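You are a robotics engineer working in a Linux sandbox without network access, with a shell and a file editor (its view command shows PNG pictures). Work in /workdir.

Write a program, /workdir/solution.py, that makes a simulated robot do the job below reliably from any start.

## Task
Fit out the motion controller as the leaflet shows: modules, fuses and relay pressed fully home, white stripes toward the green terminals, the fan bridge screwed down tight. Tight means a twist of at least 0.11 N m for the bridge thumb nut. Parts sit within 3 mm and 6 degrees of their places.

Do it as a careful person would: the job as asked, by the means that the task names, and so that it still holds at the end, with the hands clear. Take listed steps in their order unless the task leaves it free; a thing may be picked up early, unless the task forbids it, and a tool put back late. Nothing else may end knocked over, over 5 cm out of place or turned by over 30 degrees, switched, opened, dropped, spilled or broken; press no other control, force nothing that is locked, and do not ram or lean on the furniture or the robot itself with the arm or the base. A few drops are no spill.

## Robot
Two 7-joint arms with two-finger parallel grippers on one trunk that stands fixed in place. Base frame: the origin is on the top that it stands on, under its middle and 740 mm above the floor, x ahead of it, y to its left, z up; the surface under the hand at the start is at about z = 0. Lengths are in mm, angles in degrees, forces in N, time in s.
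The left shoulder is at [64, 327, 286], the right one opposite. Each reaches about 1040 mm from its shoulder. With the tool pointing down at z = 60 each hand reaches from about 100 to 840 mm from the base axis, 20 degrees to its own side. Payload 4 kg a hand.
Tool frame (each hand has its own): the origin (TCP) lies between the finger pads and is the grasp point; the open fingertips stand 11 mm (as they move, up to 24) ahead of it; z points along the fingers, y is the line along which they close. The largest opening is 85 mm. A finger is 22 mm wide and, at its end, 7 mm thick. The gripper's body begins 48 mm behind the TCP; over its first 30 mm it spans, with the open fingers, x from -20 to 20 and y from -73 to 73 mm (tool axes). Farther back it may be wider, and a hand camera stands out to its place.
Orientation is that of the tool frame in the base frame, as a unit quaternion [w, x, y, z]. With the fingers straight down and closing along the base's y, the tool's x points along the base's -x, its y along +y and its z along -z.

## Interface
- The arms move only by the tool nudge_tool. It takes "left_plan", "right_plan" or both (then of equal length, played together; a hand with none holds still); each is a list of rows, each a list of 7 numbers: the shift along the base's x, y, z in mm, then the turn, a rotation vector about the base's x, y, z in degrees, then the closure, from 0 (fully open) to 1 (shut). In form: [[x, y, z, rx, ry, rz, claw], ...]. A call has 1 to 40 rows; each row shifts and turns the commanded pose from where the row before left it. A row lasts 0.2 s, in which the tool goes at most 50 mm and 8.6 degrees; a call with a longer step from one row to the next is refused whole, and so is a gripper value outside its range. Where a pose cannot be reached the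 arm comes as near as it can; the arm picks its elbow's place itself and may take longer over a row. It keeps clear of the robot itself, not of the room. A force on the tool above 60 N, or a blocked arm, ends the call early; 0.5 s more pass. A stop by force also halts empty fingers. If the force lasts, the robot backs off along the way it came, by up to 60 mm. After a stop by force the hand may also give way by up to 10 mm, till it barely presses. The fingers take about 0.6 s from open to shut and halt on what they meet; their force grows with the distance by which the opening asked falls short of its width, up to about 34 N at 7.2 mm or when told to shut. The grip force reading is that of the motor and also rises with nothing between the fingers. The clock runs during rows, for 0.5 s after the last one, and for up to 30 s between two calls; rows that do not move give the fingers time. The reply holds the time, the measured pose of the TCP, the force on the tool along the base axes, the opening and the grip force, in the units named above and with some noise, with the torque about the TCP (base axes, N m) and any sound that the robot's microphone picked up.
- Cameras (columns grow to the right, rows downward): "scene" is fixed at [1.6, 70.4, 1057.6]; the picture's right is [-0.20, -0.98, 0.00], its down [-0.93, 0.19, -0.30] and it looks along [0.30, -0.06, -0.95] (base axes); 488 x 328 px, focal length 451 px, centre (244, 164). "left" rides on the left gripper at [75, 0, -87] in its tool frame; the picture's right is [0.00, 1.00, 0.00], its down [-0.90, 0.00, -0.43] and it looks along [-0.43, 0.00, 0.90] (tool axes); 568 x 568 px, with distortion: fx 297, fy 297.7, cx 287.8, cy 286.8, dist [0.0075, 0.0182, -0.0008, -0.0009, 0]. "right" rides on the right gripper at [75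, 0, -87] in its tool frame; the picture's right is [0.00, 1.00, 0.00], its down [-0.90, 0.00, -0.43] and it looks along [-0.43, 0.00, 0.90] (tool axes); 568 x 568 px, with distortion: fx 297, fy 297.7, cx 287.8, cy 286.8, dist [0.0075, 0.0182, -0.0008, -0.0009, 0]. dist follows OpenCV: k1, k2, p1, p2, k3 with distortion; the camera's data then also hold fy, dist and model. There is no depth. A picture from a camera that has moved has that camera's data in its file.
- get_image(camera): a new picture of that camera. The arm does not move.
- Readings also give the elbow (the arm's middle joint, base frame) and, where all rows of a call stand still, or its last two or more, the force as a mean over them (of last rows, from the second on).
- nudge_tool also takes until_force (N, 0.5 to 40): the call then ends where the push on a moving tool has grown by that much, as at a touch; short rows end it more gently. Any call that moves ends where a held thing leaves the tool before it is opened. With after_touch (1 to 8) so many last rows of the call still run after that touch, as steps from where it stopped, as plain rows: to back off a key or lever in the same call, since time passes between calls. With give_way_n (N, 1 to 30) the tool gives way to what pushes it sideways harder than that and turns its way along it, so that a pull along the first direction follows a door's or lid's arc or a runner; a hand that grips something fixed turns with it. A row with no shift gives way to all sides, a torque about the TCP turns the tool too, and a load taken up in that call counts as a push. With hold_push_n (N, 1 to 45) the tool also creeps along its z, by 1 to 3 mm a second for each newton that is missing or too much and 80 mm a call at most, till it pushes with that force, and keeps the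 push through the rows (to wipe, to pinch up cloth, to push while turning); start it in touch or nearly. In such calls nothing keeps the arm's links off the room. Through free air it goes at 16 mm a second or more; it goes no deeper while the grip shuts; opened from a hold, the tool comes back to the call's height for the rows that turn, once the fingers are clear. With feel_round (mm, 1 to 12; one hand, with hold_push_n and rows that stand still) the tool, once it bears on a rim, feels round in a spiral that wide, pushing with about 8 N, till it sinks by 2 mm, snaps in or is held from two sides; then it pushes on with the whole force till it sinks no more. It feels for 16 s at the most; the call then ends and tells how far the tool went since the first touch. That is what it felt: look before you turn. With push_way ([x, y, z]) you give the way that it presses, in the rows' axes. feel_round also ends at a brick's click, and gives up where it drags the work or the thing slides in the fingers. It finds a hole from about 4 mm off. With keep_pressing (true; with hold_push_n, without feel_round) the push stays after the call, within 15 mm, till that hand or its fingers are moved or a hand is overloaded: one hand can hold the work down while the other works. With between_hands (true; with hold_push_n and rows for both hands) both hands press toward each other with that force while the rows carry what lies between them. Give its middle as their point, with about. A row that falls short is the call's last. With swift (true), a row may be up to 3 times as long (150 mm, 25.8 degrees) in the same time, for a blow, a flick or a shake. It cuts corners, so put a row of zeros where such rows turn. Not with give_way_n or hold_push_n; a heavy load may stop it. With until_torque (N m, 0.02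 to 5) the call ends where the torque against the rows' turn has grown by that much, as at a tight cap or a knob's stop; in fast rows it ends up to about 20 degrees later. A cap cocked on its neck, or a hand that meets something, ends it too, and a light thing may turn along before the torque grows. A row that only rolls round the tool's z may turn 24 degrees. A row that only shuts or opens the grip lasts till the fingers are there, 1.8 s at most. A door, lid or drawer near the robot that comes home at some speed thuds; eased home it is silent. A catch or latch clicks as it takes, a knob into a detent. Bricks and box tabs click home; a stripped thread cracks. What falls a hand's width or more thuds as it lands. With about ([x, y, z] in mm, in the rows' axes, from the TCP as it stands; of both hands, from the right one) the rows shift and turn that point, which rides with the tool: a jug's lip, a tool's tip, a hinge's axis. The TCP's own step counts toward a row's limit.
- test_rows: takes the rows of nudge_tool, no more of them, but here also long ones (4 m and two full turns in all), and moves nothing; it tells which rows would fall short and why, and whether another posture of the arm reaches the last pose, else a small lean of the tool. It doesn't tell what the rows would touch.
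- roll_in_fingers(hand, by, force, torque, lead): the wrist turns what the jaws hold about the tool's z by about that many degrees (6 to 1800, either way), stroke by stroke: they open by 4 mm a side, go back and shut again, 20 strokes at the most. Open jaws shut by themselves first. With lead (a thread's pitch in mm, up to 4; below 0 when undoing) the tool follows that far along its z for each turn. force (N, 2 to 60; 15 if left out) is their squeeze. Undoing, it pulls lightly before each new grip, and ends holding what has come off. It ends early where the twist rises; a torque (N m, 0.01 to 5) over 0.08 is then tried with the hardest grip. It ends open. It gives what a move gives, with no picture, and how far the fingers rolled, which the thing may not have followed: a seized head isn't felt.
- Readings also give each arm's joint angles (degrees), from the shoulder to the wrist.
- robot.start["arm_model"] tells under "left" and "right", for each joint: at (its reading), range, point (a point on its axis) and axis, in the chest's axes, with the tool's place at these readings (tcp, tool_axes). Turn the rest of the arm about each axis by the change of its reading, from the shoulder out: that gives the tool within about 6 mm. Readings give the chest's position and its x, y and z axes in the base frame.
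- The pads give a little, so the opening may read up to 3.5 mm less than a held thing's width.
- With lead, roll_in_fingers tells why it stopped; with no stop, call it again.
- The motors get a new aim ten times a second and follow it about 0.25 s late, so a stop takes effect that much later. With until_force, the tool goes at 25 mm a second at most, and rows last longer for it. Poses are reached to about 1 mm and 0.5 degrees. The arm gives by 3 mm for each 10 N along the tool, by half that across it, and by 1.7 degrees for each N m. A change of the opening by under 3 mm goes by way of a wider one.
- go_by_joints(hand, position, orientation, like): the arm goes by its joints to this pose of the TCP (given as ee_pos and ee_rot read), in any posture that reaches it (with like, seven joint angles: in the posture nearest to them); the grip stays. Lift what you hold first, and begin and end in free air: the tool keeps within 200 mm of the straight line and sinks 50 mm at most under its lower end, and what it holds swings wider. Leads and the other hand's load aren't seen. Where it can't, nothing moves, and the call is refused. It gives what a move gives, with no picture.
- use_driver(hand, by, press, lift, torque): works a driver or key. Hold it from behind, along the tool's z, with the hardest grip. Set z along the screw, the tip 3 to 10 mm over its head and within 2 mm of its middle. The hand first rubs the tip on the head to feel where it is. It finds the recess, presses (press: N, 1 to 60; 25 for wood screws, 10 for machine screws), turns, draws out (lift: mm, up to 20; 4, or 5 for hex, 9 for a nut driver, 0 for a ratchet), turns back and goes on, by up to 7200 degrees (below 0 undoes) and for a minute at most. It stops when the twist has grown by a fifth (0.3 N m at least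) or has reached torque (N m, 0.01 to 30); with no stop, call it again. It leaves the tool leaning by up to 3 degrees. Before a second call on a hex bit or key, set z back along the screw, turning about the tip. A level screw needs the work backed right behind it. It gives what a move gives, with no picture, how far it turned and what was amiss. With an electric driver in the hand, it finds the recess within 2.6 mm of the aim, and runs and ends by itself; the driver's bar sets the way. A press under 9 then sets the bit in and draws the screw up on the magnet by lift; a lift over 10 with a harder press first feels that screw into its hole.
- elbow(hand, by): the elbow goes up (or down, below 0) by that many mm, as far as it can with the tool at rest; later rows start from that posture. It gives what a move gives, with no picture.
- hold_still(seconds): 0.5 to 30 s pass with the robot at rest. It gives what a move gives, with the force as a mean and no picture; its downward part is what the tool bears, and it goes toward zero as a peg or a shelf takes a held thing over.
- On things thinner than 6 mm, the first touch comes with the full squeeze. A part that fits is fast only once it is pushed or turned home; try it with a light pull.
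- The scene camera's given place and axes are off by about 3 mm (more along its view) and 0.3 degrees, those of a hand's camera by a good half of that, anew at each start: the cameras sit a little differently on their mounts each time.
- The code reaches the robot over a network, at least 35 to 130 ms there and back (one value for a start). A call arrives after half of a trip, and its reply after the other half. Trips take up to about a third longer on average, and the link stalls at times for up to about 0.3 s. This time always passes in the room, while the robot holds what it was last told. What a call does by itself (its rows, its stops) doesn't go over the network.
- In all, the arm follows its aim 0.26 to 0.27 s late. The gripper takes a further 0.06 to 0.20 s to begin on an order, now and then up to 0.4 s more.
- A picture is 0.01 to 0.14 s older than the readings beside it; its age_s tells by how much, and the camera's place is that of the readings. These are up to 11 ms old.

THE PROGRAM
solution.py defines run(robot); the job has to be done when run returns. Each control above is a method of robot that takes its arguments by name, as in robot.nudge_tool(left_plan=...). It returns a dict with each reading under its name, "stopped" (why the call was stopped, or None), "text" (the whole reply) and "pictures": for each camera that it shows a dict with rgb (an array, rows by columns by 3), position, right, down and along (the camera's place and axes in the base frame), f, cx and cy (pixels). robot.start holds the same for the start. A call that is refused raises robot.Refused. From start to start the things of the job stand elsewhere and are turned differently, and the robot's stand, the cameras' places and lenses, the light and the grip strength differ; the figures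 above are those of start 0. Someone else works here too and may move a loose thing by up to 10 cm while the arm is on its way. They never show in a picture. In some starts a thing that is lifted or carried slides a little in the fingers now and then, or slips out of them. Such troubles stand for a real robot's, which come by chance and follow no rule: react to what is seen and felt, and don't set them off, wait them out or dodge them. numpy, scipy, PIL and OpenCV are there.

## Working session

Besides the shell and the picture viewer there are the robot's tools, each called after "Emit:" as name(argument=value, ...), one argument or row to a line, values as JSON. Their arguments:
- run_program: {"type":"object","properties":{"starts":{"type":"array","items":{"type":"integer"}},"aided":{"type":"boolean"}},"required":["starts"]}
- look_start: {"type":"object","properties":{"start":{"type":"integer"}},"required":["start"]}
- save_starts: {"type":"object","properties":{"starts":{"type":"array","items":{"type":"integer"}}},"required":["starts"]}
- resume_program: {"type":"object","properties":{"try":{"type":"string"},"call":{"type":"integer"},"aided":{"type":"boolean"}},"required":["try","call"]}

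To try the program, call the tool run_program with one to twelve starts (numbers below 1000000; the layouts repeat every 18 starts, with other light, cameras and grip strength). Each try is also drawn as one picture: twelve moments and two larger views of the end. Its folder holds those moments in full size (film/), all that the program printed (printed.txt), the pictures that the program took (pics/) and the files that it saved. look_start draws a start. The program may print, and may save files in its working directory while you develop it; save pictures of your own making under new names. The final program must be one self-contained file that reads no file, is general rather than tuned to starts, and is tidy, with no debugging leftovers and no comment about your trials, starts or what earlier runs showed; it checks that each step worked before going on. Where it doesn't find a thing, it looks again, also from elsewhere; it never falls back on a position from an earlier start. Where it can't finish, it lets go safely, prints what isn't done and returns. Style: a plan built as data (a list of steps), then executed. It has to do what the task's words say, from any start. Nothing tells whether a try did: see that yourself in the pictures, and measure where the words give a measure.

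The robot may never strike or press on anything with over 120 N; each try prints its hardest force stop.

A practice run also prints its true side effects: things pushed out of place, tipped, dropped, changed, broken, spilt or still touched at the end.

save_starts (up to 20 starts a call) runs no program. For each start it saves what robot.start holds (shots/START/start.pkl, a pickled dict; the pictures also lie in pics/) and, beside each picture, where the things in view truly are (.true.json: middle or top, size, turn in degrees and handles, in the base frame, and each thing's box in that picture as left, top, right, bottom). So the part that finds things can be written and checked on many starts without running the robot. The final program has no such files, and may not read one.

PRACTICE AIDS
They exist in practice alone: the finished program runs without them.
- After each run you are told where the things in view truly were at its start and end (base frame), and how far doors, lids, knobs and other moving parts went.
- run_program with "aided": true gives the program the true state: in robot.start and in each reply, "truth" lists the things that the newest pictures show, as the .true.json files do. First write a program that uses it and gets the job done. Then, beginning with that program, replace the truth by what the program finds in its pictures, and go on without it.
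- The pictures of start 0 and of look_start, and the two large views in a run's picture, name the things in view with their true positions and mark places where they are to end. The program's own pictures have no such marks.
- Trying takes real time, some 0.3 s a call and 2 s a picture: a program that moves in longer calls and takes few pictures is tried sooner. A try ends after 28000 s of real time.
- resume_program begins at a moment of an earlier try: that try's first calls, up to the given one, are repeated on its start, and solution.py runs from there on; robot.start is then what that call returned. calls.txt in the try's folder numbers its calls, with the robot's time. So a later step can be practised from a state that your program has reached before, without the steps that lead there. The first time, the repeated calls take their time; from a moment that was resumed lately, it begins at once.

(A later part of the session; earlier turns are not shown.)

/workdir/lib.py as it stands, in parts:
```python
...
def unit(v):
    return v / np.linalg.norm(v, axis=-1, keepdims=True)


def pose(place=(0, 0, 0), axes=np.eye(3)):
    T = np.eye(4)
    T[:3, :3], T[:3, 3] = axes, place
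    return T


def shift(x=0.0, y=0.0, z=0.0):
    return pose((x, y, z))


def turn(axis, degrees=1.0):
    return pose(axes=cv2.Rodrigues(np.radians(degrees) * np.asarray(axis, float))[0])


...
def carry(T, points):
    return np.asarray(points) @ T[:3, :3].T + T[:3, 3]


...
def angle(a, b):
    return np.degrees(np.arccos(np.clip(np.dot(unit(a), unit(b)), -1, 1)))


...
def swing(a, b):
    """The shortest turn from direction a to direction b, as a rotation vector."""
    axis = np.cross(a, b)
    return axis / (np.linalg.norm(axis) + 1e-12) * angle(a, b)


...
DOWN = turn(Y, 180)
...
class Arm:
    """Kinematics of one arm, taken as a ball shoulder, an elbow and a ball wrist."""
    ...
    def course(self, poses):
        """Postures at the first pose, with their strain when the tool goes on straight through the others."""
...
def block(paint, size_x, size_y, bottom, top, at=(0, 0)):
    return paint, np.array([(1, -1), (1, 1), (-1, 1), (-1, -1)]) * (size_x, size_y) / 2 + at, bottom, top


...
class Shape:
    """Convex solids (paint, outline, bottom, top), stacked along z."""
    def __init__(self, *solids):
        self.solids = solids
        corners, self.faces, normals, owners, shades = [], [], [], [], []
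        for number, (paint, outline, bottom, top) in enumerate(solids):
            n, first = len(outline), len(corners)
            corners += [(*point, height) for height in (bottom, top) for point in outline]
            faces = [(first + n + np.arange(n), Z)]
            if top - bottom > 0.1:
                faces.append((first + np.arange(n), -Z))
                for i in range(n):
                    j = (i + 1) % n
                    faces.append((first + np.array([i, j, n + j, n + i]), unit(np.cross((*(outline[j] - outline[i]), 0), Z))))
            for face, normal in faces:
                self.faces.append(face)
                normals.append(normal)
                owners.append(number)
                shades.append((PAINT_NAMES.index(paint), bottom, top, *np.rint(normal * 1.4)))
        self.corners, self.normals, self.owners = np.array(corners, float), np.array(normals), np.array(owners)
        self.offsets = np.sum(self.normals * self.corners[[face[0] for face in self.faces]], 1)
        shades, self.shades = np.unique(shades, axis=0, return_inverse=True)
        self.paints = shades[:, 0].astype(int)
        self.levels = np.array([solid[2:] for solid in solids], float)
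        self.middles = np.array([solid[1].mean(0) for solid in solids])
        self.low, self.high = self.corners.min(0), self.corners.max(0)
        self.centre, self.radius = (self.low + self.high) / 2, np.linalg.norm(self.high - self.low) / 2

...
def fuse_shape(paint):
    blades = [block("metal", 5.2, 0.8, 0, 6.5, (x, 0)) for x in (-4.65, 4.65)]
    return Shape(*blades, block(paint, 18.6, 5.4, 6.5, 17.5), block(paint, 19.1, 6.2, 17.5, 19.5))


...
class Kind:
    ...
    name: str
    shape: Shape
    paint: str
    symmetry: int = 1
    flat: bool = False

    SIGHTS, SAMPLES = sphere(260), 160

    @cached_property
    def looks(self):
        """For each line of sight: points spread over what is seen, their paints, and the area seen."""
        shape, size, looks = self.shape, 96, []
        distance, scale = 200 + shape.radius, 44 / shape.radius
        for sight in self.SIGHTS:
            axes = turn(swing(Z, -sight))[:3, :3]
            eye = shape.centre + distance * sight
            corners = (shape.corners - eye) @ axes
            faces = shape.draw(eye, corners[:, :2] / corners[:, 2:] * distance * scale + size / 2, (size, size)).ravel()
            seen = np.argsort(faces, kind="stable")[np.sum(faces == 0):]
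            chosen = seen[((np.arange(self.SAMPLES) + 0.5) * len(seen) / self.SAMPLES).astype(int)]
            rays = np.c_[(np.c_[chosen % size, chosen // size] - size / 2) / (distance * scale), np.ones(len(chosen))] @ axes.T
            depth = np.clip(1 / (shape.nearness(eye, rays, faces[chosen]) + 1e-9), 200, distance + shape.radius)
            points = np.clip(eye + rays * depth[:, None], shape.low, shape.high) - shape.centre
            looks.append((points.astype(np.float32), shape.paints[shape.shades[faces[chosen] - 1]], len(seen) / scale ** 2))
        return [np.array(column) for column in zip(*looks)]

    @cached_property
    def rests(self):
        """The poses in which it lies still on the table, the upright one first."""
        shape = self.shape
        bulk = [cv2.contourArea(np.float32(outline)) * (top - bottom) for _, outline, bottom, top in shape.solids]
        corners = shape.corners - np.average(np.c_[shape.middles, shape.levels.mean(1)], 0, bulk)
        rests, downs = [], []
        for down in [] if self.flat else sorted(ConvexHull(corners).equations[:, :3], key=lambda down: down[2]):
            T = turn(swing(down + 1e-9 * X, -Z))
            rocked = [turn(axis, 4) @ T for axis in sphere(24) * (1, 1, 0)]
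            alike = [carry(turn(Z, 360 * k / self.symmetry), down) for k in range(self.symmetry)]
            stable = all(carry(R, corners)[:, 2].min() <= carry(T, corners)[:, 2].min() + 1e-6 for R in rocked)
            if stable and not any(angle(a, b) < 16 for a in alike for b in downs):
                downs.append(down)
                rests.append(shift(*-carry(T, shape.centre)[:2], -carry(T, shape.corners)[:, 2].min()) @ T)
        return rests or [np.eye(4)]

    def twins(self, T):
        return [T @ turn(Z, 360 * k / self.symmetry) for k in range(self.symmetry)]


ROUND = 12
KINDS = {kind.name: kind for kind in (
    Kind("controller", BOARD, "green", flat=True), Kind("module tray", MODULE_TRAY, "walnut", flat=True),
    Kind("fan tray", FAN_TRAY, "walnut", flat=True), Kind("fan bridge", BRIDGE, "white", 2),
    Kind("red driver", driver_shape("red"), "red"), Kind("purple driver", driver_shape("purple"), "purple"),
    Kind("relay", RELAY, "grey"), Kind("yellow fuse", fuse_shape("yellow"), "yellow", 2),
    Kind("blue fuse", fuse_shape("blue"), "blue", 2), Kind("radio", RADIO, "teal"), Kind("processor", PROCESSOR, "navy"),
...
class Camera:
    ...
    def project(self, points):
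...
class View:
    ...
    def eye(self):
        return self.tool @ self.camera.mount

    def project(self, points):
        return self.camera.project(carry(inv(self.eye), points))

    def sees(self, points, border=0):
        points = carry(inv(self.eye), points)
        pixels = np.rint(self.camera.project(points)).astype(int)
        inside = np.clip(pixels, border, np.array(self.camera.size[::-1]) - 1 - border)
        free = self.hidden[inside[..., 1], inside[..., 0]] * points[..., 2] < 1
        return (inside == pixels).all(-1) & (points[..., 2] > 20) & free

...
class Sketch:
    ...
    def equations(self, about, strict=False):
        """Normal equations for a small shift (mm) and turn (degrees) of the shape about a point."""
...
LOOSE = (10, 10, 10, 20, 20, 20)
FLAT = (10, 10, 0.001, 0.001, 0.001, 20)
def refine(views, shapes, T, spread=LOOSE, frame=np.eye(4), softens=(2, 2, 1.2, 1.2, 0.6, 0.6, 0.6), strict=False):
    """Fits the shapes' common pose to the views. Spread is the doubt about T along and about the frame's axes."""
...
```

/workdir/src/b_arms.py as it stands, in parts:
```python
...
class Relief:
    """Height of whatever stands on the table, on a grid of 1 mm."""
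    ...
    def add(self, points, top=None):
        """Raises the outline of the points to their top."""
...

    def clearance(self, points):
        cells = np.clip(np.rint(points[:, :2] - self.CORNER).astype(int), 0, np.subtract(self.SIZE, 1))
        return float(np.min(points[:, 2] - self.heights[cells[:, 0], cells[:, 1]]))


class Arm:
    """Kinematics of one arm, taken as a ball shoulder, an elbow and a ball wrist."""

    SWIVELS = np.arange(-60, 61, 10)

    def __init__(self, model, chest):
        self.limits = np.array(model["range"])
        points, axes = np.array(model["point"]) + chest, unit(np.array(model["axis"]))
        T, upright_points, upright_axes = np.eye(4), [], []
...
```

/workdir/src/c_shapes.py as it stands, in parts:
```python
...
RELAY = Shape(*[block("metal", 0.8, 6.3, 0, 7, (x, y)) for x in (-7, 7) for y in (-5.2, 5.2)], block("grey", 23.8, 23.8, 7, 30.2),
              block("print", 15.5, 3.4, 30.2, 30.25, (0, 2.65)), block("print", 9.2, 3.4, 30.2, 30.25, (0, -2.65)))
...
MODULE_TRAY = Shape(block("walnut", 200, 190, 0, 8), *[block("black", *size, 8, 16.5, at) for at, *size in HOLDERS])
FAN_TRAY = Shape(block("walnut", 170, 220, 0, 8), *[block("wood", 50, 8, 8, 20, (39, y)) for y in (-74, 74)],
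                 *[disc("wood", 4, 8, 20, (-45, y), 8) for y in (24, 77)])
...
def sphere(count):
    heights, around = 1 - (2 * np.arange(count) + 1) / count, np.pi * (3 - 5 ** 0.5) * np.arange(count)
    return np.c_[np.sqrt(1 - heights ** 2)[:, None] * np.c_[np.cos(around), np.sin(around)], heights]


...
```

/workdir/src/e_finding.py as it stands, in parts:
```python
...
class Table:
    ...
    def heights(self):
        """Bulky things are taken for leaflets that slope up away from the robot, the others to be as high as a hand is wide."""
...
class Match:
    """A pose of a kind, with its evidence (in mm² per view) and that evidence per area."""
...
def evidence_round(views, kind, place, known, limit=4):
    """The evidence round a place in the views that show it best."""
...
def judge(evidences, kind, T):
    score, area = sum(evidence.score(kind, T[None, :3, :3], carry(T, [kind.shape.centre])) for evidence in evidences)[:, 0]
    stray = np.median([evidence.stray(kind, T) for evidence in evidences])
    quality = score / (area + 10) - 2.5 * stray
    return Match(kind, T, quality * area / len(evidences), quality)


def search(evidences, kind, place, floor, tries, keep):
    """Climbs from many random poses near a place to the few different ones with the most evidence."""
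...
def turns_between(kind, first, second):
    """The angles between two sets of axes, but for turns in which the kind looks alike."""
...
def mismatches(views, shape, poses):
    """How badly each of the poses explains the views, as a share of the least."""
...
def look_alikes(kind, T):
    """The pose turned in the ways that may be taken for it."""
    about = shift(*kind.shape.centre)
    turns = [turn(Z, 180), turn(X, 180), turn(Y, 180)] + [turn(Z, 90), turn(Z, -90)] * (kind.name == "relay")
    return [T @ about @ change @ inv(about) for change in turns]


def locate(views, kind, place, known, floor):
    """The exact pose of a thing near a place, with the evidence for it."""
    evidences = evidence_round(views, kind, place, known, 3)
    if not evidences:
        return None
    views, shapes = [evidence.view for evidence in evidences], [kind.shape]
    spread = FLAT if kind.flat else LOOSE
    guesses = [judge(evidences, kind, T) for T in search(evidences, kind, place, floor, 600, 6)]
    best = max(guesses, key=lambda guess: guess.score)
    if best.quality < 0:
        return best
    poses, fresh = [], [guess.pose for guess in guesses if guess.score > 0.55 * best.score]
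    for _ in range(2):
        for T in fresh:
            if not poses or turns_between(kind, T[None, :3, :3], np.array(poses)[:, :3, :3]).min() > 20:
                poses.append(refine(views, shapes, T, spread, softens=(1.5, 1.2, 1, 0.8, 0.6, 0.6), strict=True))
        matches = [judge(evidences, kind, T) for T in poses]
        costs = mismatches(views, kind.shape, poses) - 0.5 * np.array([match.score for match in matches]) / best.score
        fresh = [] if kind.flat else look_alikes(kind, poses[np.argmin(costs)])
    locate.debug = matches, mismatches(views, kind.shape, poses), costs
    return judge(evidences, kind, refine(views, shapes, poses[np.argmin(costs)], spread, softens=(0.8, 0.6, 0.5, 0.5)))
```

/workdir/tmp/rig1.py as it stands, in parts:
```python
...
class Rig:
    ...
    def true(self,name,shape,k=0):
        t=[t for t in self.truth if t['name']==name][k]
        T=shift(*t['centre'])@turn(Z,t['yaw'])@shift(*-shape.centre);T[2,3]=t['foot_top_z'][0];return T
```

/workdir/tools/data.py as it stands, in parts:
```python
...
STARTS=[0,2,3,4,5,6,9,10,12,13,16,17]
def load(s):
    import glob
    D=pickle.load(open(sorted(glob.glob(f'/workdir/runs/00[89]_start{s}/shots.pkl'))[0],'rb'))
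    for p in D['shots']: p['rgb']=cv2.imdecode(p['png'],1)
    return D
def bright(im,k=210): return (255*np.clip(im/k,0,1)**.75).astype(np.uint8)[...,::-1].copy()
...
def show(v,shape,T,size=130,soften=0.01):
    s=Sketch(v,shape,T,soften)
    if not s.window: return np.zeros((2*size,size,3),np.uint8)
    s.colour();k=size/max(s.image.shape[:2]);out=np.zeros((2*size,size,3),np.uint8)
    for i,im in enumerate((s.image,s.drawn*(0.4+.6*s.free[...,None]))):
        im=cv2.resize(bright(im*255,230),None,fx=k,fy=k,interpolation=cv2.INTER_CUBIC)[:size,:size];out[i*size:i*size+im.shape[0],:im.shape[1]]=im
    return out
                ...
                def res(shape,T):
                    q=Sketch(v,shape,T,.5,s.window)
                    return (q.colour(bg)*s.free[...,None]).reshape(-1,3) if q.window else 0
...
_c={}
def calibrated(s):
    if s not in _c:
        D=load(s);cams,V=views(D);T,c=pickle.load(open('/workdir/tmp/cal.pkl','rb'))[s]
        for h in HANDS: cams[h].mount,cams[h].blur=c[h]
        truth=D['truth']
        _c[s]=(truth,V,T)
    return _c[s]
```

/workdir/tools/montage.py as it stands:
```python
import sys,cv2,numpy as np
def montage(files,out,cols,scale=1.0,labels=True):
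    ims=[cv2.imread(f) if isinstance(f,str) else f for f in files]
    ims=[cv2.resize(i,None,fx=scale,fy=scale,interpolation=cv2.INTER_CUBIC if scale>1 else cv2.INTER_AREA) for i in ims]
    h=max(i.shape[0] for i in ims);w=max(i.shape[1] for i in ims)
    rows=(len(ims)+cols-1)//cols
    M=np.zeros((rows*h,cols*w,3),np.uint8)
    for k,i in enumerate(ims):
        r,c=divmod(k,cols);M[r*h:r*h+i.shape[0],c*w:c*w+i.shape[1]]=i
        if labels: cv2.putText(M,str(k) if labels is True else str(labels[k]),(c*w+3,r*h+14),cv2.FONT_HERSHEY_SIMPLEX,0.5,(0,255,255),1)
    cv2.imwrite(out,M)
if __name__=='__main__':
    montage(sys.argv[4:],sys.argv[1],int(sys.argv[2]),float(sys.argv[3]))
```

```bash
cd /workdir; cat tools/build.sh; cat tmp/collect.py | sed -n 1,200p | tail -60; sed -n 1,40p runs/011_start0/calls.txt | cut -c1-200; cat tmp/t16.py
```

```text
#!/bin/bash
cd /workdir; cat src/[a-z]_*.py > lib.py
import pickle
def run(robot):
    g=Rig(robot);T=robot.start['truth'];side={'left':1,'right':-1}
    def park(h): g.travel(h,[(0,[shift(330,side[h]*480,260)@turn(Z,a)@DOWN]) for a in range(0,360,30)])
    B=[t for t in T if 'motion' in t['name']][0]['centre']
    park('right')
    for h in HANDS:
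        s=side[h]
        for k,(x,y,yaw) in enumerate(((380,430,70),(380,230,70),(360,0,70),(300,-100,-10),(290,120,-30),(330,420,-70))):
            if g.travel(h,[(0,[shift(x,s*y,240)@turn(Z,s*yaw)@DOWN])]): g.shot(h,'survey')
        for yaw,lean in((80,25),(170,-10),(-90,5),(0,-15)):
            if g.travel(h,[(abs(d)+3*abs(l-lean),[shift(B[0],B[1],20)@turn(Z,s*yaw+d)@turn(Y,l)@DOWN@shift(-35,0,-105)]) for d in(0,20,-20,40,-40,60,-60) for l in(lean,0,-lean)]): g.shot(h,'board')
        for t in T:
            c=np.array(t['centre'])
            if 'controller' in t['name'] or 'board' in t['name']: continue
            dl,dr=[np.linalg.norm(c[:2]-g.arms[a].shoulder[:2]) for a in HANDS]
            mine='left' if abs(dl-420)<abs(dr-420) else 'right'
            if mine!=h: continue
            out=unit(np.append(c[:2]-g.arms[h].shoulder[:2],0));opts=[]
            for lean in(0,15,-15,30,-30):
                for yaw in range(0,360,30):
                    F=shift(c[0],c[1],12)@turn(np.cross(Z,out),lean)@turn(Z,yaw)@DOWN
                    poses=[F@shift(-95,0,-85-abs(lean)*.5),F@shift(0,0,-85-abs(lean)*.5)]
                    if min(g.relief.clearance(carry(P,BODY_POINTS)) for P in poses)>0: opts.append((abs(lean),poses))
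            poses=g.travel(h,opts)
            if poses:
                g.shot(h,t['name']+'|%d,%d'%tuple(c[:2]));g.move(h,poses[1]);g.shot(h,t['name']+'|%d,%d'%tuple(c[:2]))
        park(h)
    pickle.dump(dict(shots=g.shots,truth=T),open('shots.pkl','wb'))
1 2.8 s go_by_joints
2 8.4 s go_by_joints
3 8.4 s get_image
4 17.5 s go_by_joints
5 17.6 s get_image
6 24.3 s go_by_joints
7 24.4 s get_image
8 31.4 s go_by_joints
9 31.5 s get_image
10 38.8 s go_by_joints
11 42.5 s go_by_joints
12 42.5 s get_image
13 51.5 s go_by_joints
14 51.5 s get_image
15 57.7 s go_by_joints
16 57.7 s get_image
17 64.8 s go_by_joints
18 64.9 s get_image
19 83.2 s go_by_joints
20 83.3 s get_image
21 84.6 s nudge_tool
22 85.6 s nudge_tool
23 86.6 s nudge_tool
24 87.8 s nudge_tool
25 89.2 s nudge_tool
26 89.2 s get_image
27 91.4 s go_by_joints
28 92.5 s nudge_tool
29 93.5 s nudge_tool
30 94.5 s nudge_tool
31 95.9 s nudge_tool
32 97.3 s nudge_tool
33 98.9 s nudge_tool
34 101.1 s nudge_tool
35 102.9 s nudge_tool
36 104.3 s nudge_tool
37 104.4 s get_image
38 108.6 s go_by_joints
39 115.4 s go_by_joints
40 115.5 s get_image
import sys;sys.path.insert(0,'tools')
from data import *
A,B=[pickle.load(open(f'tmp/r{k}.pkl','rb')) for k in 'ab'];E,ims,labs,res=[a+b for a,b in zip(A,B)]
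for n in KINDS:
    e=np.array([x for k,x in E if k==n])
    if len(e): print(f'{n:14}',len(e),'med',np.median(e,0),'mad',np.median(np.abs(e-np.median(e,0)),0)[:5],'minmargin',e[:,5].min().round(2))
montage(ims[:48],'tmp/m.png',8,1,labs)
```

```bash
cd /workdir; cp -r src tmp/src_v0; python3 - <<'E'
import re
p='src/c_shapes.py';s=open(p).read()
s=s.replace('''            faces = [(first + n + np.arange(n), Z)]
            if top - bottom > 0.1:
                faces.append((first + np.arange(n), -Z))
                for i in range(n):
                    j = (i + 1) % n
                    faces.append((first + np.array([i, j, n + j, n + i]), unit(np.cross((*(outline[j] - outline[i]), 0), Z))))
''','''            faces = [(first + n + np.arange(n), Z), (first + np.arange(n), -Z)]
            for i in range(n if top - bottom > 0.1 else 0):
                j = (i + 1) % n
                faces.append((first + np.array([i, j, n + j, n + i]), unit(np.cross((*(outline[j] - outline[i]), 0), Z))))
''')
s=s.replace('''    blades = [block("metal", 5.2, 0.8, 0, 6.5, (x, 0)) for x in (-4.65, 4.65)]
    return Shape(*blades, block(paint, 18.6, 5.4, 6.5, 17.5), block(paint, 19.1, 6.2, 17.5, 19.5))''','''    blades = [block("metal", 5.25, 0.8, 0, 6.5, (x, 0)) for x in (-4.63, 4.63)]
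    return Shape(*blades, block(paint, 18.7, 4.3, 6.5, 17.6), block(paint, 19.1, 5.4, 17.6, 20.3))''')
a=s.index('    @cached_property\n    def rests');b=s.index('    def twins')
s=s[:a]+'''    @cached_property
    def balance_point(self):
        bulk = [cv2.contourArea(np.float32(outline)) * (top - bottom) for _, outline, bottom, top in self.shape.solids]
        return np.average(np.c_[self.shape.middles, self.shape.levels.mean(1)], 0, bulk)

    def steadiness(self, T):
        """The lean at which it would tip over from that pose on a level top."""
        points = carry(T, self.shape.corners) - carry(T, self.balance_point)
        height = -points[:, 2].min()
        feet = cv2.convexHull(np.float32(points[points[:, 2] < 0.05 - height, :2]))
        return np.degrees(np.arctan2(cv2.pointPolygonTest(feet, (0, 0), True), height))

    @cached_property
    def rests(self):
        """The poses in which it lies still on the table, the upright one first."""
        rests = []
        for down in [] if self.flat else sorted(ConvexHull(self.shape.corners).equations[:, :3], key=lambda down: down[2]):
            T = self.plain(turn(swing(down + 1e-9 * X, -Z)))
            fresh = all(angle(twin[2, :3], rest[2, :3]) > 10 for twin in self.twins(T) for rest in rests)
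            if fresh and self.steadiness(T) > 2.5:
                rests.append(self.stood(T, np.zeros(3)))
        return rests or [np.eye(4)]

    def stood(self, T, place):
        """The pose shifted so that its middle is over the place and its lowest corner at the place's height."""
        return shift(*place - np.append(carry(T, self.shape.centre)[:2], carry(T, self.shape.corners)[:, 2].min())) @ T

    def plain(self, T):
        """The same pose; that of a round thing is spun till its x is level."""
        return T @ turn(Z, -np.degrees(np.arctan2(T[2, 0], T[2, 1]))) if self.symmetry == ROUND else T

    def settled(self, T, level):
        """The rest on that level which is nearest to the pose."""
        T = self.plain(T)
        ups = [twin[2, :3] for rest in self.rests for twin in self.twins(rest)]
        up = T[:3, :3] @ min(ups, key=lambda up: angle(up, T[2, :3]))
        return self.stood(turn(swing(up, Z)) @ T, np.append(carry(T, self.shape.centre)[:2], level))

'''+s[b:]
open(p,'w').write(s)
E
tools/build.sh; OMP_NUM_THREADS=1 python3 -c "
from lib import *
import time
for k in KINDS.values(): print(k.name,[(round(angle(r[2,:3],Z)),round(k.steadiness(r)),round(carry(r,k.shape.centre)[2],1)) for r in k.rests])
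import pickle
st=pickle.load(open('shots/0/start.pkl','rb'));A=Arm(st['arm_model']['left'],st['chest position']);print(A.shoulder,A.upper,A.fore,A.hand)
t=time.time()
for i in range(100): A.course([shift(400,100,z)@DOWN for z in (120,60,30)])
print((time.time()-t)*10,'ms')
import sys;sys.path.insert(0,'tools')
from data import load
print([(t['name'],t['size'],t['centre']) for t in load(4)['truth'] if t['size'][0]>60])
"
```

```text
controller [(0, 84, np.float64(10.8))]
module tray [(0, 87, np.float64(8.2))]
fan tray [(0, 87, np.float64(10.0))]
fan bridge [(0, 78, np.float64(7.5)), (98, 10, np.float64(21.2)), (180, 21, np.float64(7.5))]
red driver [(0, 30, np.float64(11.0)), (97, 18, np.float64(7.4)), (97, 18, np.float64(7.4)), (108, 26, np.float64(9.5)), (108, 25, np.float64(9.6)), (180, 30, np.float64(11.1))]
purple driver [(0, 30, np.float64(11.0)), (97, 18, np.float64(7.4)), (97, 18, np.float64(7.4)), (108, 26, np.float64(9.5)), (108, 25, np.float64(9.6)), (180, 30, np.float64(11.1))]
relay [(0, 22, np.float64(15.1)), (90, 44, np.float64(11.9)), (90, 44, np.float64(11.9)), (90, 44, np.float64(11.9)), (90, 44, np.float64(11.9)), (180, 5, np.float64(15.2))]
yellow fuse [(87, 61, np.float64(2.3)), (89, 15, np.float64(9.4))]
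blue fuse [(87, 61, np.float64(2.3)), (89, 15, np.float64(9.4))]
radio [(0, 39, np.float64(9.6)), (69, 8, np.float64(12.0)), (69, 7, np.float64(12.0)), (107, 23, np.float64(10.9)), (107, 23, np.float64(10.9)), (121, 17, np.float64(10.9)), (122, 16, np.float64(11.0))]
processor [(0, 47, np.float64(9.5)), (69, 5, np.float64(23.9)), (69, 5, np.float64(23.9)), (91, 5, np.float64(25.2)), (115, 19, np.float64(11.8)), (115, 19, np.float64(11.8))]
spacer [(0, 11, np.float64(15.0)), (90, 11, np.float64(5.9)), (180, 11, np.float64(15.0))]
thumb nut [(0, 16, np.float64(8.0)), (47, 8, np.float64(10.1)), (90, 11, np.float64(10.5)), (179, 5, np.float64(8.1))]
[ 60.  330.1 285.9] 420.7627059687537 314.364807712368 309.5000753063259
5.732171535491943 ms
[('motion controller', [204.0, 136.0, 58.0], [338.0, -250.0, 29.0]), ('fan bridge', [204.0, 44.0, 15.0], [420.0, -560.0, 19.0])]
```

```bash
cd /workdir; python3 - <<'E'
p='src/c_shapes.py';s=open(p).read()
s=s.replace("down + 1e-9 * X","down + 1e-6 * X").replace("< 0.05 - height","< 0.12 - height")
open(p,'w').write(s)
p='src/b_arms.py';s=open(p).read()
a=s.index('    def clearance');b=s.index('class Arm')
s=s[:a]+'''    def under(self, points):
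        cells = np.clip(np.rint(points[..., :2] - self.CORNER).astype(int), 0, np.subtract(self.SIZE, 1))
        return self.heights[cells[..., 0], cells[..., 1]]

    def clearance(self, points):
        return np.min(points[..., 2] - self.under(points), -1)


'''+s[b:]
open(p,'w').write(s)
p='src/e_finding.py';s=open(p).read()
a=s.index('def locate(')
s=s[:a]+'''def locate(views, kind, place, known, ground):
    """The exact pose of a thing near a place. It is taken to lie flat on the ground unless it clearly leans."""
    evidences = evidence_round(views, kind, place, known, 3)
    if not evidences:
        return Match(kind, pose(place), 0, 0)
    views, shapes = [evidence.view for evidence in evidences], [kind.shape]
    guesses = [judge(evidences, kind, T) for T in search(evidences, kind, place, float(ground.under(place)), 600, 6)]
    best = max(guesses, key=lambda guess: guess.score)
    if best.quality < 0:
        return best
    poses, spreads, doubts = [], [], []

    def consider(T, spread, doubt):
        for other, other_spread in zip(poses, spreads):
            alike = turns_between(kind, T[None, :3, :3], other[None, :3, :3]) < 15
            if other_spread is spread and alike and abs(carry(T, kind.shape.centre)[2] - carry(other, kind.shape.centre)[2]) < 3:
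                return
        poses.append(refine(views, shapes, T, spread, softens=(1.5, 1.2, 1, 0.8, 0.6, 0.6), strict=True))
        spreads.append(spread)
        doubts.append(doubt)

    fresh = [guess.pose for guess in guesses if guess.score > 0.55 * best.score]
    for _ in range(2):
        for T in fresh:
            centre, ring = carry(T, kind.shape.centre), sphere(60) * (1, 1, 0)
            for level in np.unique(ground.under(centre + 3 * ring)):
                consider(kind.settled(T, level), FLAT, 0)
            uneven = np.ptp(ground.under(centre + (kind.shape.radius + 2) * ring)) > 1
            consider(T, LOOSE, 0.08 if uneven else 0.3)
        scores = np.array([judge(evidences, kind, T).score for T in poses])
        winner = np.argmin(mismatches(views, kind.shape, poses) - 0.5 * scores / best.score + doubts)
        fresh = look_alikes(kind, poses[winner])
    locate.debug = poses, spreads, doubts, mismatches(views, kind.shape, poses) - 0.5 * scores / best.score
    return judge(evidences, kind, kind.plain(refine(views, shapes, poses[winner], spreads[winner], softens=(0.8, 0.6, 0.5, 0.5))))
'''
open(p,'w').write(s)
E
tools/build.sh; cat > tmp/t15.py <<'E'
import sys,time;sys.path.insert(0,'tools')
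from data import *
import data
N={'red driver module':'red driver','purple driver module':'purple driver','processor module':'processor','radio module':'radio','brass spacer':'spacer','bridge thumb nut':'thumb nut','motion controller':'controller'}
ims=[];labs=[];E=[];res=[];tt=[]
for s in map(int,sys.argv[2:]):
    truth,V,B=calibrated(s);allf=[(KINDS[n],T) for n,T in pickle.load(open(f'tmp/found{s}.pkl','rb'))]
    ground=Relief();far=[v for v in V if v.tag in('survey','board')]
    for i,(k,T) in enumerate(allf):
        if k.flat:
            T=B if k.name=='controller' else refine([e.view for e in evidence_round(far,k,carry(T,k.shape.centre),[],5)],[k.shape],shift(z=-T[2,3])@T,FLAT,softens=(2,1.5,1,.6))
            allf[i]=(k,T)
            for _,o,b,t in k.shape.solids: ground.add(carry(T,np.c_[o,np.full(len(o),t)]))
    for t in truth:
        vs=[v for v in V if v.tag==t['name']+'|%d,%d'%tuple(t['centre'][:2])]
        if not vs: continue
        k=KINDS[N.get(t['name'],t['name'])];c=np.array(t['centre'])
        me=min([f for f in allf if f[0] is k],key=lambda f:np.linalg.norm(carry(f[1],k.shape.centre)-c))
        t0=time.time();m=locate(vs,k,carry(me[1],k.shape.centre),[(f[0].shape,f[1]) for f in allf if f is not me],ground);tt.append(time.time()-t0)
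        d=m.centre-c;tilt=angle(m.pose[:3,2],Z);yaw=np.degrees(np.arctan2(m.pose[1,0],m.pose[0,0]));per=360/k.symmetry
        dy=(yaw-t['yaw']+per/2)%per-per/2 if k.symmetry<12 and t['tilt']<10 else 0
        dt=tilt-t['tilt'] if k.name!='spacer' else min(tilt,180-tilt)-t['tilt']
        ps,sp,do,costs=locate.debug;res.append((s,t,k.name,m.pose));flat=np.array([x is FLAT for x in sp])
        gain=costs[flat].min()-costs[~flat].min();w=np.argmin(costs+do)
        other=turns_between(k,np.array(ps)[:,:3,:3],ps[w][None,:3,:3])[:,0]>40
        margin=(costs+do)[other].min()-(costs+do)[w] if other.any() else 9
        bad=np.linalg.norm(d)>1.5 or abs(dt)>3 or abs(dy)>3 or m.quality<1.2
        E.append((k.name,np.r_[d,dt,dy,margin]))
        if bad or gain>.05 or margin<.08 and k.name!='spacer':
            print(s,k.name,'T',t['tilt'],'d',d.round(1),f'dt {dt:.0f} dy {dy:.0f} q {m.quality:.1f} gain {gain:.2f} doubt {max(do)} margin {margin:.2f}','BAD'*int(bad))
        if bad: ims.append(np.hstack([show(v,k.shape,m.pose,95) for v in vs]));labs.append(f"{s} T{t['tilt']}"+('!' if bad else ''))
    data._c.clear()
print('time',np.mean(tt),np.max(tt))
pickle.dump((E,ims,labs,res),open(f'tmp/r{sys.argv[1]}.pkl','wb'))
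E
export OMP_NUM_THREADS=1; (timeout 560 python3 tmp/t15.py a 0 2 3 4 5 6 > tmp/a.txt 2>&1 &); timeout 560 python3 tmp/t15.py b 9 10 12 13 16 17 > tmp/b.txt 2>&1; sleep 5; cat tmp/a.txt tmp/b.txt
```

```text
0 spacer T 0 d [-0.  -0.1 -0. ] dt 0 dy 0 q 2.3 gain 0.10 doubt 0.3 margin 0.07 
0 fan bridge T 4 d [-0.4  0.4 -0.9] dt -1 dy -0 q 1.8 gain 0.48 doubt 0.08 margin 2.76 
0 relay T 0 d [-0.3  0.1  0.1] dt 0 dy -180 q 1.5 gain -0.06 doubt 0.3 margin 0.06 BAD
0 thumb nut T 0 d [0.3 0.  0. ] dt 0 dy 0 q 2.2 gain 0.13 doubt 0.3 margin 0.08 
0 thumb nut T 17 d [-0.6 -0.2 -1.3] dt -0 dy 0 q 2.2 gain 0.48 doubt 0.08 margin 0.34 
2 spacer T 0 d [ 0.1  0.7 -0. ] dt 0 dy 0 q 2.1 gain 0.11 doubt 0.3 margin 0.02 
2 fan bridge T 8 d [ 0.2 -0.2 -0.8] dt -3 dy 0 q 2.0 gain 0.45 doubt 0.08 margin 1.90 
2 relay T 90 d [-0.2 -0.4 -0.1] dt -0 dy 0 q 1.6 gain 0.07 doubt 0.3 margin 0.03 
3 fan bridge T 3 d [-0.6  0.  -1.1] dt 0 dy 0 q 2.0 gain 0.24 doubt 0.08 margin 1.88 
3 red driver T 180 d [ 0.3 -0.2  0.1] dt -0 dy 0 q 2.2 gain -0.04 doubt 0.3 margin 0.02 
3 yellow fuse T 87 d [-0.4 -0.2 -0.7] dt 0 dy 0 q 2.4 gain 0.08 doubt 0.3 margin 1.59 
3 relay T 60 d [ 0.4 -0.  -0. ] dt 6 dy 0 q 2.1 gain 0.42 doubt 0.08 margin 0.00 BAD
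3 processor T 21 d [0.4 0.5 0.1] dt 0 dy 0 q 2.3 gain 0.84 doubt 0.08 margin 0.55 
4 fan bridge T 17 d [-0.4  0.3 -0.5] dt -0 dy 0 q 1.9 gain 0.81 doubt 0.08 margin 1.46 
4 relay T 0 d [ 0.4 -0.5  0.1] dt 0 dy 180 q 1.9 gain 0.04 doubt 0.3 margin 0.00 BAD
4 thumb nut T 0 d [-1.1 -0.1  0.1] dt 0 dy 0 q 2.2 gain 0.08 doubt 0.3 margin 0.05 
5 fan bridge T 5 d [-0.4  0.8 -0.5] dt -1 dy -0 q 1.9 gain 0.38 doubt 0.08 margin 2.55 
5 purple driver T 0 d [-0.2  0.1  0.1] dt 0 dy -0 q 2.5 gain 0.07 doubt 0.3 margin 0.29 
5 relay T 0 d [ 0.4  0.  -0.6] dt 2 dy -0 q 2.3 gain 0.17 doubt 0.08 margin 0.34 
5 processor T 3 d [-0.3  0.5 -0.3] dt 0 dy 0 q 2.4 gain 0.17 doubt 0.08 margin 0.74 
6 fan bridge T 0 d [ 0.1  0.1 -1. ] dt 1 dy -0 q 1.8 gain 0.73 doubt 0.08 margin 2.24 
6 yellow fuse T 0 d [-0.7  0.4  1.1] dt 1 dy 0 q 2.4 gain 0.58 doubt 0.08 margin 0.33 
time 5.116242056422763 21.076508045196533
9 fan bridge T 4 d [-0.2  0.3 -0.8] dt 0 dy 0 q 2.0 gain 0.59 doubt 0.08 margin 2.07 
9 purple driver T 98 d [ 0.5  0.8 -0.6] dt -1 dy 0 q 2.2 gain 0.03 doubt 0.3 margin 0.03 
9 relay T 7 d [-0.7 -0.1 -0.2] dt -0 dy -1 q 1.9 gain 0.39 doubt 0.08 margin 0.02 
9 radio T 180 d [-0.2 -0.5 -0.4] dt -0 dy 0 q 2.2 gain 0.05 doubt 0.3 margin 0.05 
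10 spacer T 0 d [-0.2 -0.1  0. ] dt 1 dy 0 q 2.2 gain 0.09 doubt 0.3 margin 0.06 
10 fan bridge T 12 d [ 0.3  0.2 -1.1] dt 1 dy 0 q 1.6 gain 0.70 doubt 0.08 margin 1.72 
10 purple driver T 180 d [0.  0.5 0.1] dt -0 dy 0 q 2.0 gain 0.01 doubt 0.3 margin 0.01 
10 relay T 0 d [-0.1  0.1  0.1] dt 0 dy 0 q 1.7 gain 0.02 doubt 0.3 margin 0.06 
12 fan bridge T 5 d [-0.5  0.2 -0.5] dt -1 dy -0 q 1.9 gain 0.42 doubt 0.08 margin 2.27 
12 relay T 90 d [ 0.4 -0.5 -0.1] dt 0 dy 0 q 2.0 gain 0.01 doubt 0.3 margin 0.00 
13 fan bridge T 6 d [-0.2  0.3 -1.4] dt 0 dy 1 q 1.9 gain 0.49 doubt 0.08 margin 1.69 
13 radio T 180 d [ 0.5 -0.2 -0.4] dt -0 dy 0 q 2.4 gain -0.04 doubt 0.3 margin 0.02 
13 thumb nut T 0 d [ 0.2 -0.7  0. ] dt 0 dy 0 q 2.2 gain 0.08 doubt 0.3 margin 0.13 
16 relay T 90 d [ 0.4 -0.5 -0.1] dt -0 dy 0 q 1.3 gain 0.00 doubt 0.3 margin 0.00 
16 thumb nut T 0 d [-0.4  0.3  0. ] dt 0 dy 0 q 2.2 gain 0.06 doubt 0.3 margin 0.15 
17 fan bridge T 15 d [-0.5  0.3 -0.7] dt -1 dy 0 q 1.9 gain 0.31 doubt 0.08 margin 1.59 
17 purple driver T 98 d [-0.3  0.6 -0.6] dt -1 dy 0 q 2.2 gain 0.00 doubt 0.3 margin 0.01 
17 yellow fuse T 87 d [-0.9  1.2 -0.7] dt 0 dy 0 q 2.3 gain 0.03 doubt 0.08 margin 0.43 BAD
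17 thumb nut T 0 d [-0.3  0.3  0. ] dt 4 dy 0 q 2.3 gain 0.91 doubt 0.08 margin 0.21 BAD
time 5.382238810712641 23.743091106414795
```

```bash
cd /workdir; python3 - <<'E'
p='src/c_shapes.py';s=open(p).read()
s=s.replace("block(paint, 18.7, 4.3, 6.5, 17.6), block(paint, 19.1, 5.4, 17.6, 20.3)","block(paint, 18.7, 4.7, 6.5, 17.6), block(paint, 19.1, 5.8, 17.6, 20.3)")
open(p,'w').write(s)
E
tools/build.sh; cat > tmp/t19.py <<'E'
import sys;sys.path.insert(0,'tools')
from data import *
import data,json,glob
res=[r for k in 'ab' for r in pickle.load(open(f'tmp/r{k}.pkl','rb'))[3]]
ims=[];labs=[]
for s,t,n,T in res:
    if n=='relay' and t['tilt']<10:
        truth,V,B=calibrated(s);vs=[v for v in V if v.tag==t['name']+'|%d,%d'%tuple(t['centre'][:2])]
        yaw=np.degrees(np.arctan2(T[1,0],T[0,0]));T=T@turn(Z,90*round((t['yaw']-yaw)/90))
        print(s,mismatches(vs,RELAY,[T@turn(Z,a) for a in(0,90,180,270)]).round(3))
        g=np.stack(np.meshgrid(np.linspace(-14,14,140),np.linspace(14,-14,140),[30.2]),-1)[:,:,0]
        for v in vs:
            px=v.project(carry(T,g)).astype(np.float32);ims.append(bright(cv2.remap(v.rgb,px[...,0],px[...,1],cv2.INTER_CUBIC)*v.camera.gain*255,200));labs.append(str(s))
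        data._c.clear()
montage(ims,'tmp/m.png',8,1,labs)
for s in range(18):
    seen={}
    for f in glob.glob(f'shots/{s}/pics/*.true.json'):
        for t in json.load(open(f))['things']: seen[(t['name'],tuple(np.round(t['centre'])))]=t
    print(s,[(n,t['foot_top_z'][0],t['tilt']) for (n,c),t in seen.items() if t['tilt']<=3 and t['foot_top_z'][0] not in(0,8)])
E
OMP_NUM_THREADS=1 python3 tmp/t19.py
```

```text
0 [1.   1.3  1.22 1.31]
4 [1.   1.15 1.09 1.14]
5 [1.   1.39 1.29 1.41]
6 [1.   1.36 1.28 1.38]
9 [1.   1.25 1.18 1.25]
10 [1.   1.2  1.15 1.2 ]
13 [1.   1.33 1.26 1.34]
17 [1.   1.37 1.29 1.39]
0 []
1 []
2 []
3 []
4 []
5 []
6 [('fan bridge', 16.0, 0), ('yellow fuse', 11.0, 0)]
7 []
8 [('processor module', 11.0, 0)]
9 []
10 []
11 []
12 []
13 []
14 []
15 []
16 []
17 []
```

View /workdir/tmp/m.png

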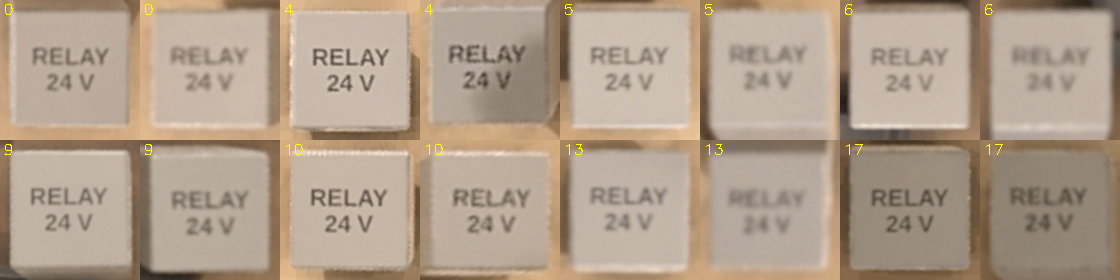

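```bash
cd /workdir; python3 - <<'E'
p='src/c_shapes.py';s=open(p).read()
s=s.replace('block("wood", 50, 8, 8, 20, (39, y))','block("wood", 50, 8, 8, 16, (39, y))')
open(p,'w').write(s)
E
tools/build.sh; cat > tmp/t20.py <<'E'
import sys;sys.path.insert(0,'tools')
from data import *
import data
ims=[];labs=[]
for s in STARTS:
    truth,V,B=calibrated(s);allf=[(KINDS[n],T) for n,T in pickle.load(open(f'tmp/found{s}.pkl','rb'))]
    far=[v for v in V if v.tag in('survey','board')]
    for k,T in allf:
        if k.name==sys.argv[1]:
            vs=[e.view for e in evidence_round(far,k,carry(T,k.shape.centre),[],5)]
            T=refine(vs,[k.shape],shift(z=-T[2,3])@T,FLAT,softens=(2,1.5,1,.6))
            g=np.stack(np.meshgrid(np.arange(-130,130),-np.arange(-130,130),[8.]),-1)[:,:,0]
            v=max(vs,key=lambda v:v.sees(carry(T,g[::8,::8])).mean());px=v.project(carry(T,g)).astype(np.float32);im=bright(cv2.remap(v.rgb,px[...,0],px[...,1],cv2.INTER_CUBIC)*v.camera.gain*255,200)
            for _,o,b,t in k.shape.solids: cv2.polylines(im,[np.int32(o*(1,-1)+130)],True,(0,255,0),1)
            ims.append(im);labs.append(str(s))
    data._c.clear()
montage(ims,sys.argv[2],4,1,labs)
E
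export OMP_NUM_THREADS=1; python3 tmp/t20.py "fan tray" tmp/m.png & python3 tmp/t20.py "module tray" tmp/m2.png; wait
```

```text
(no output)
```

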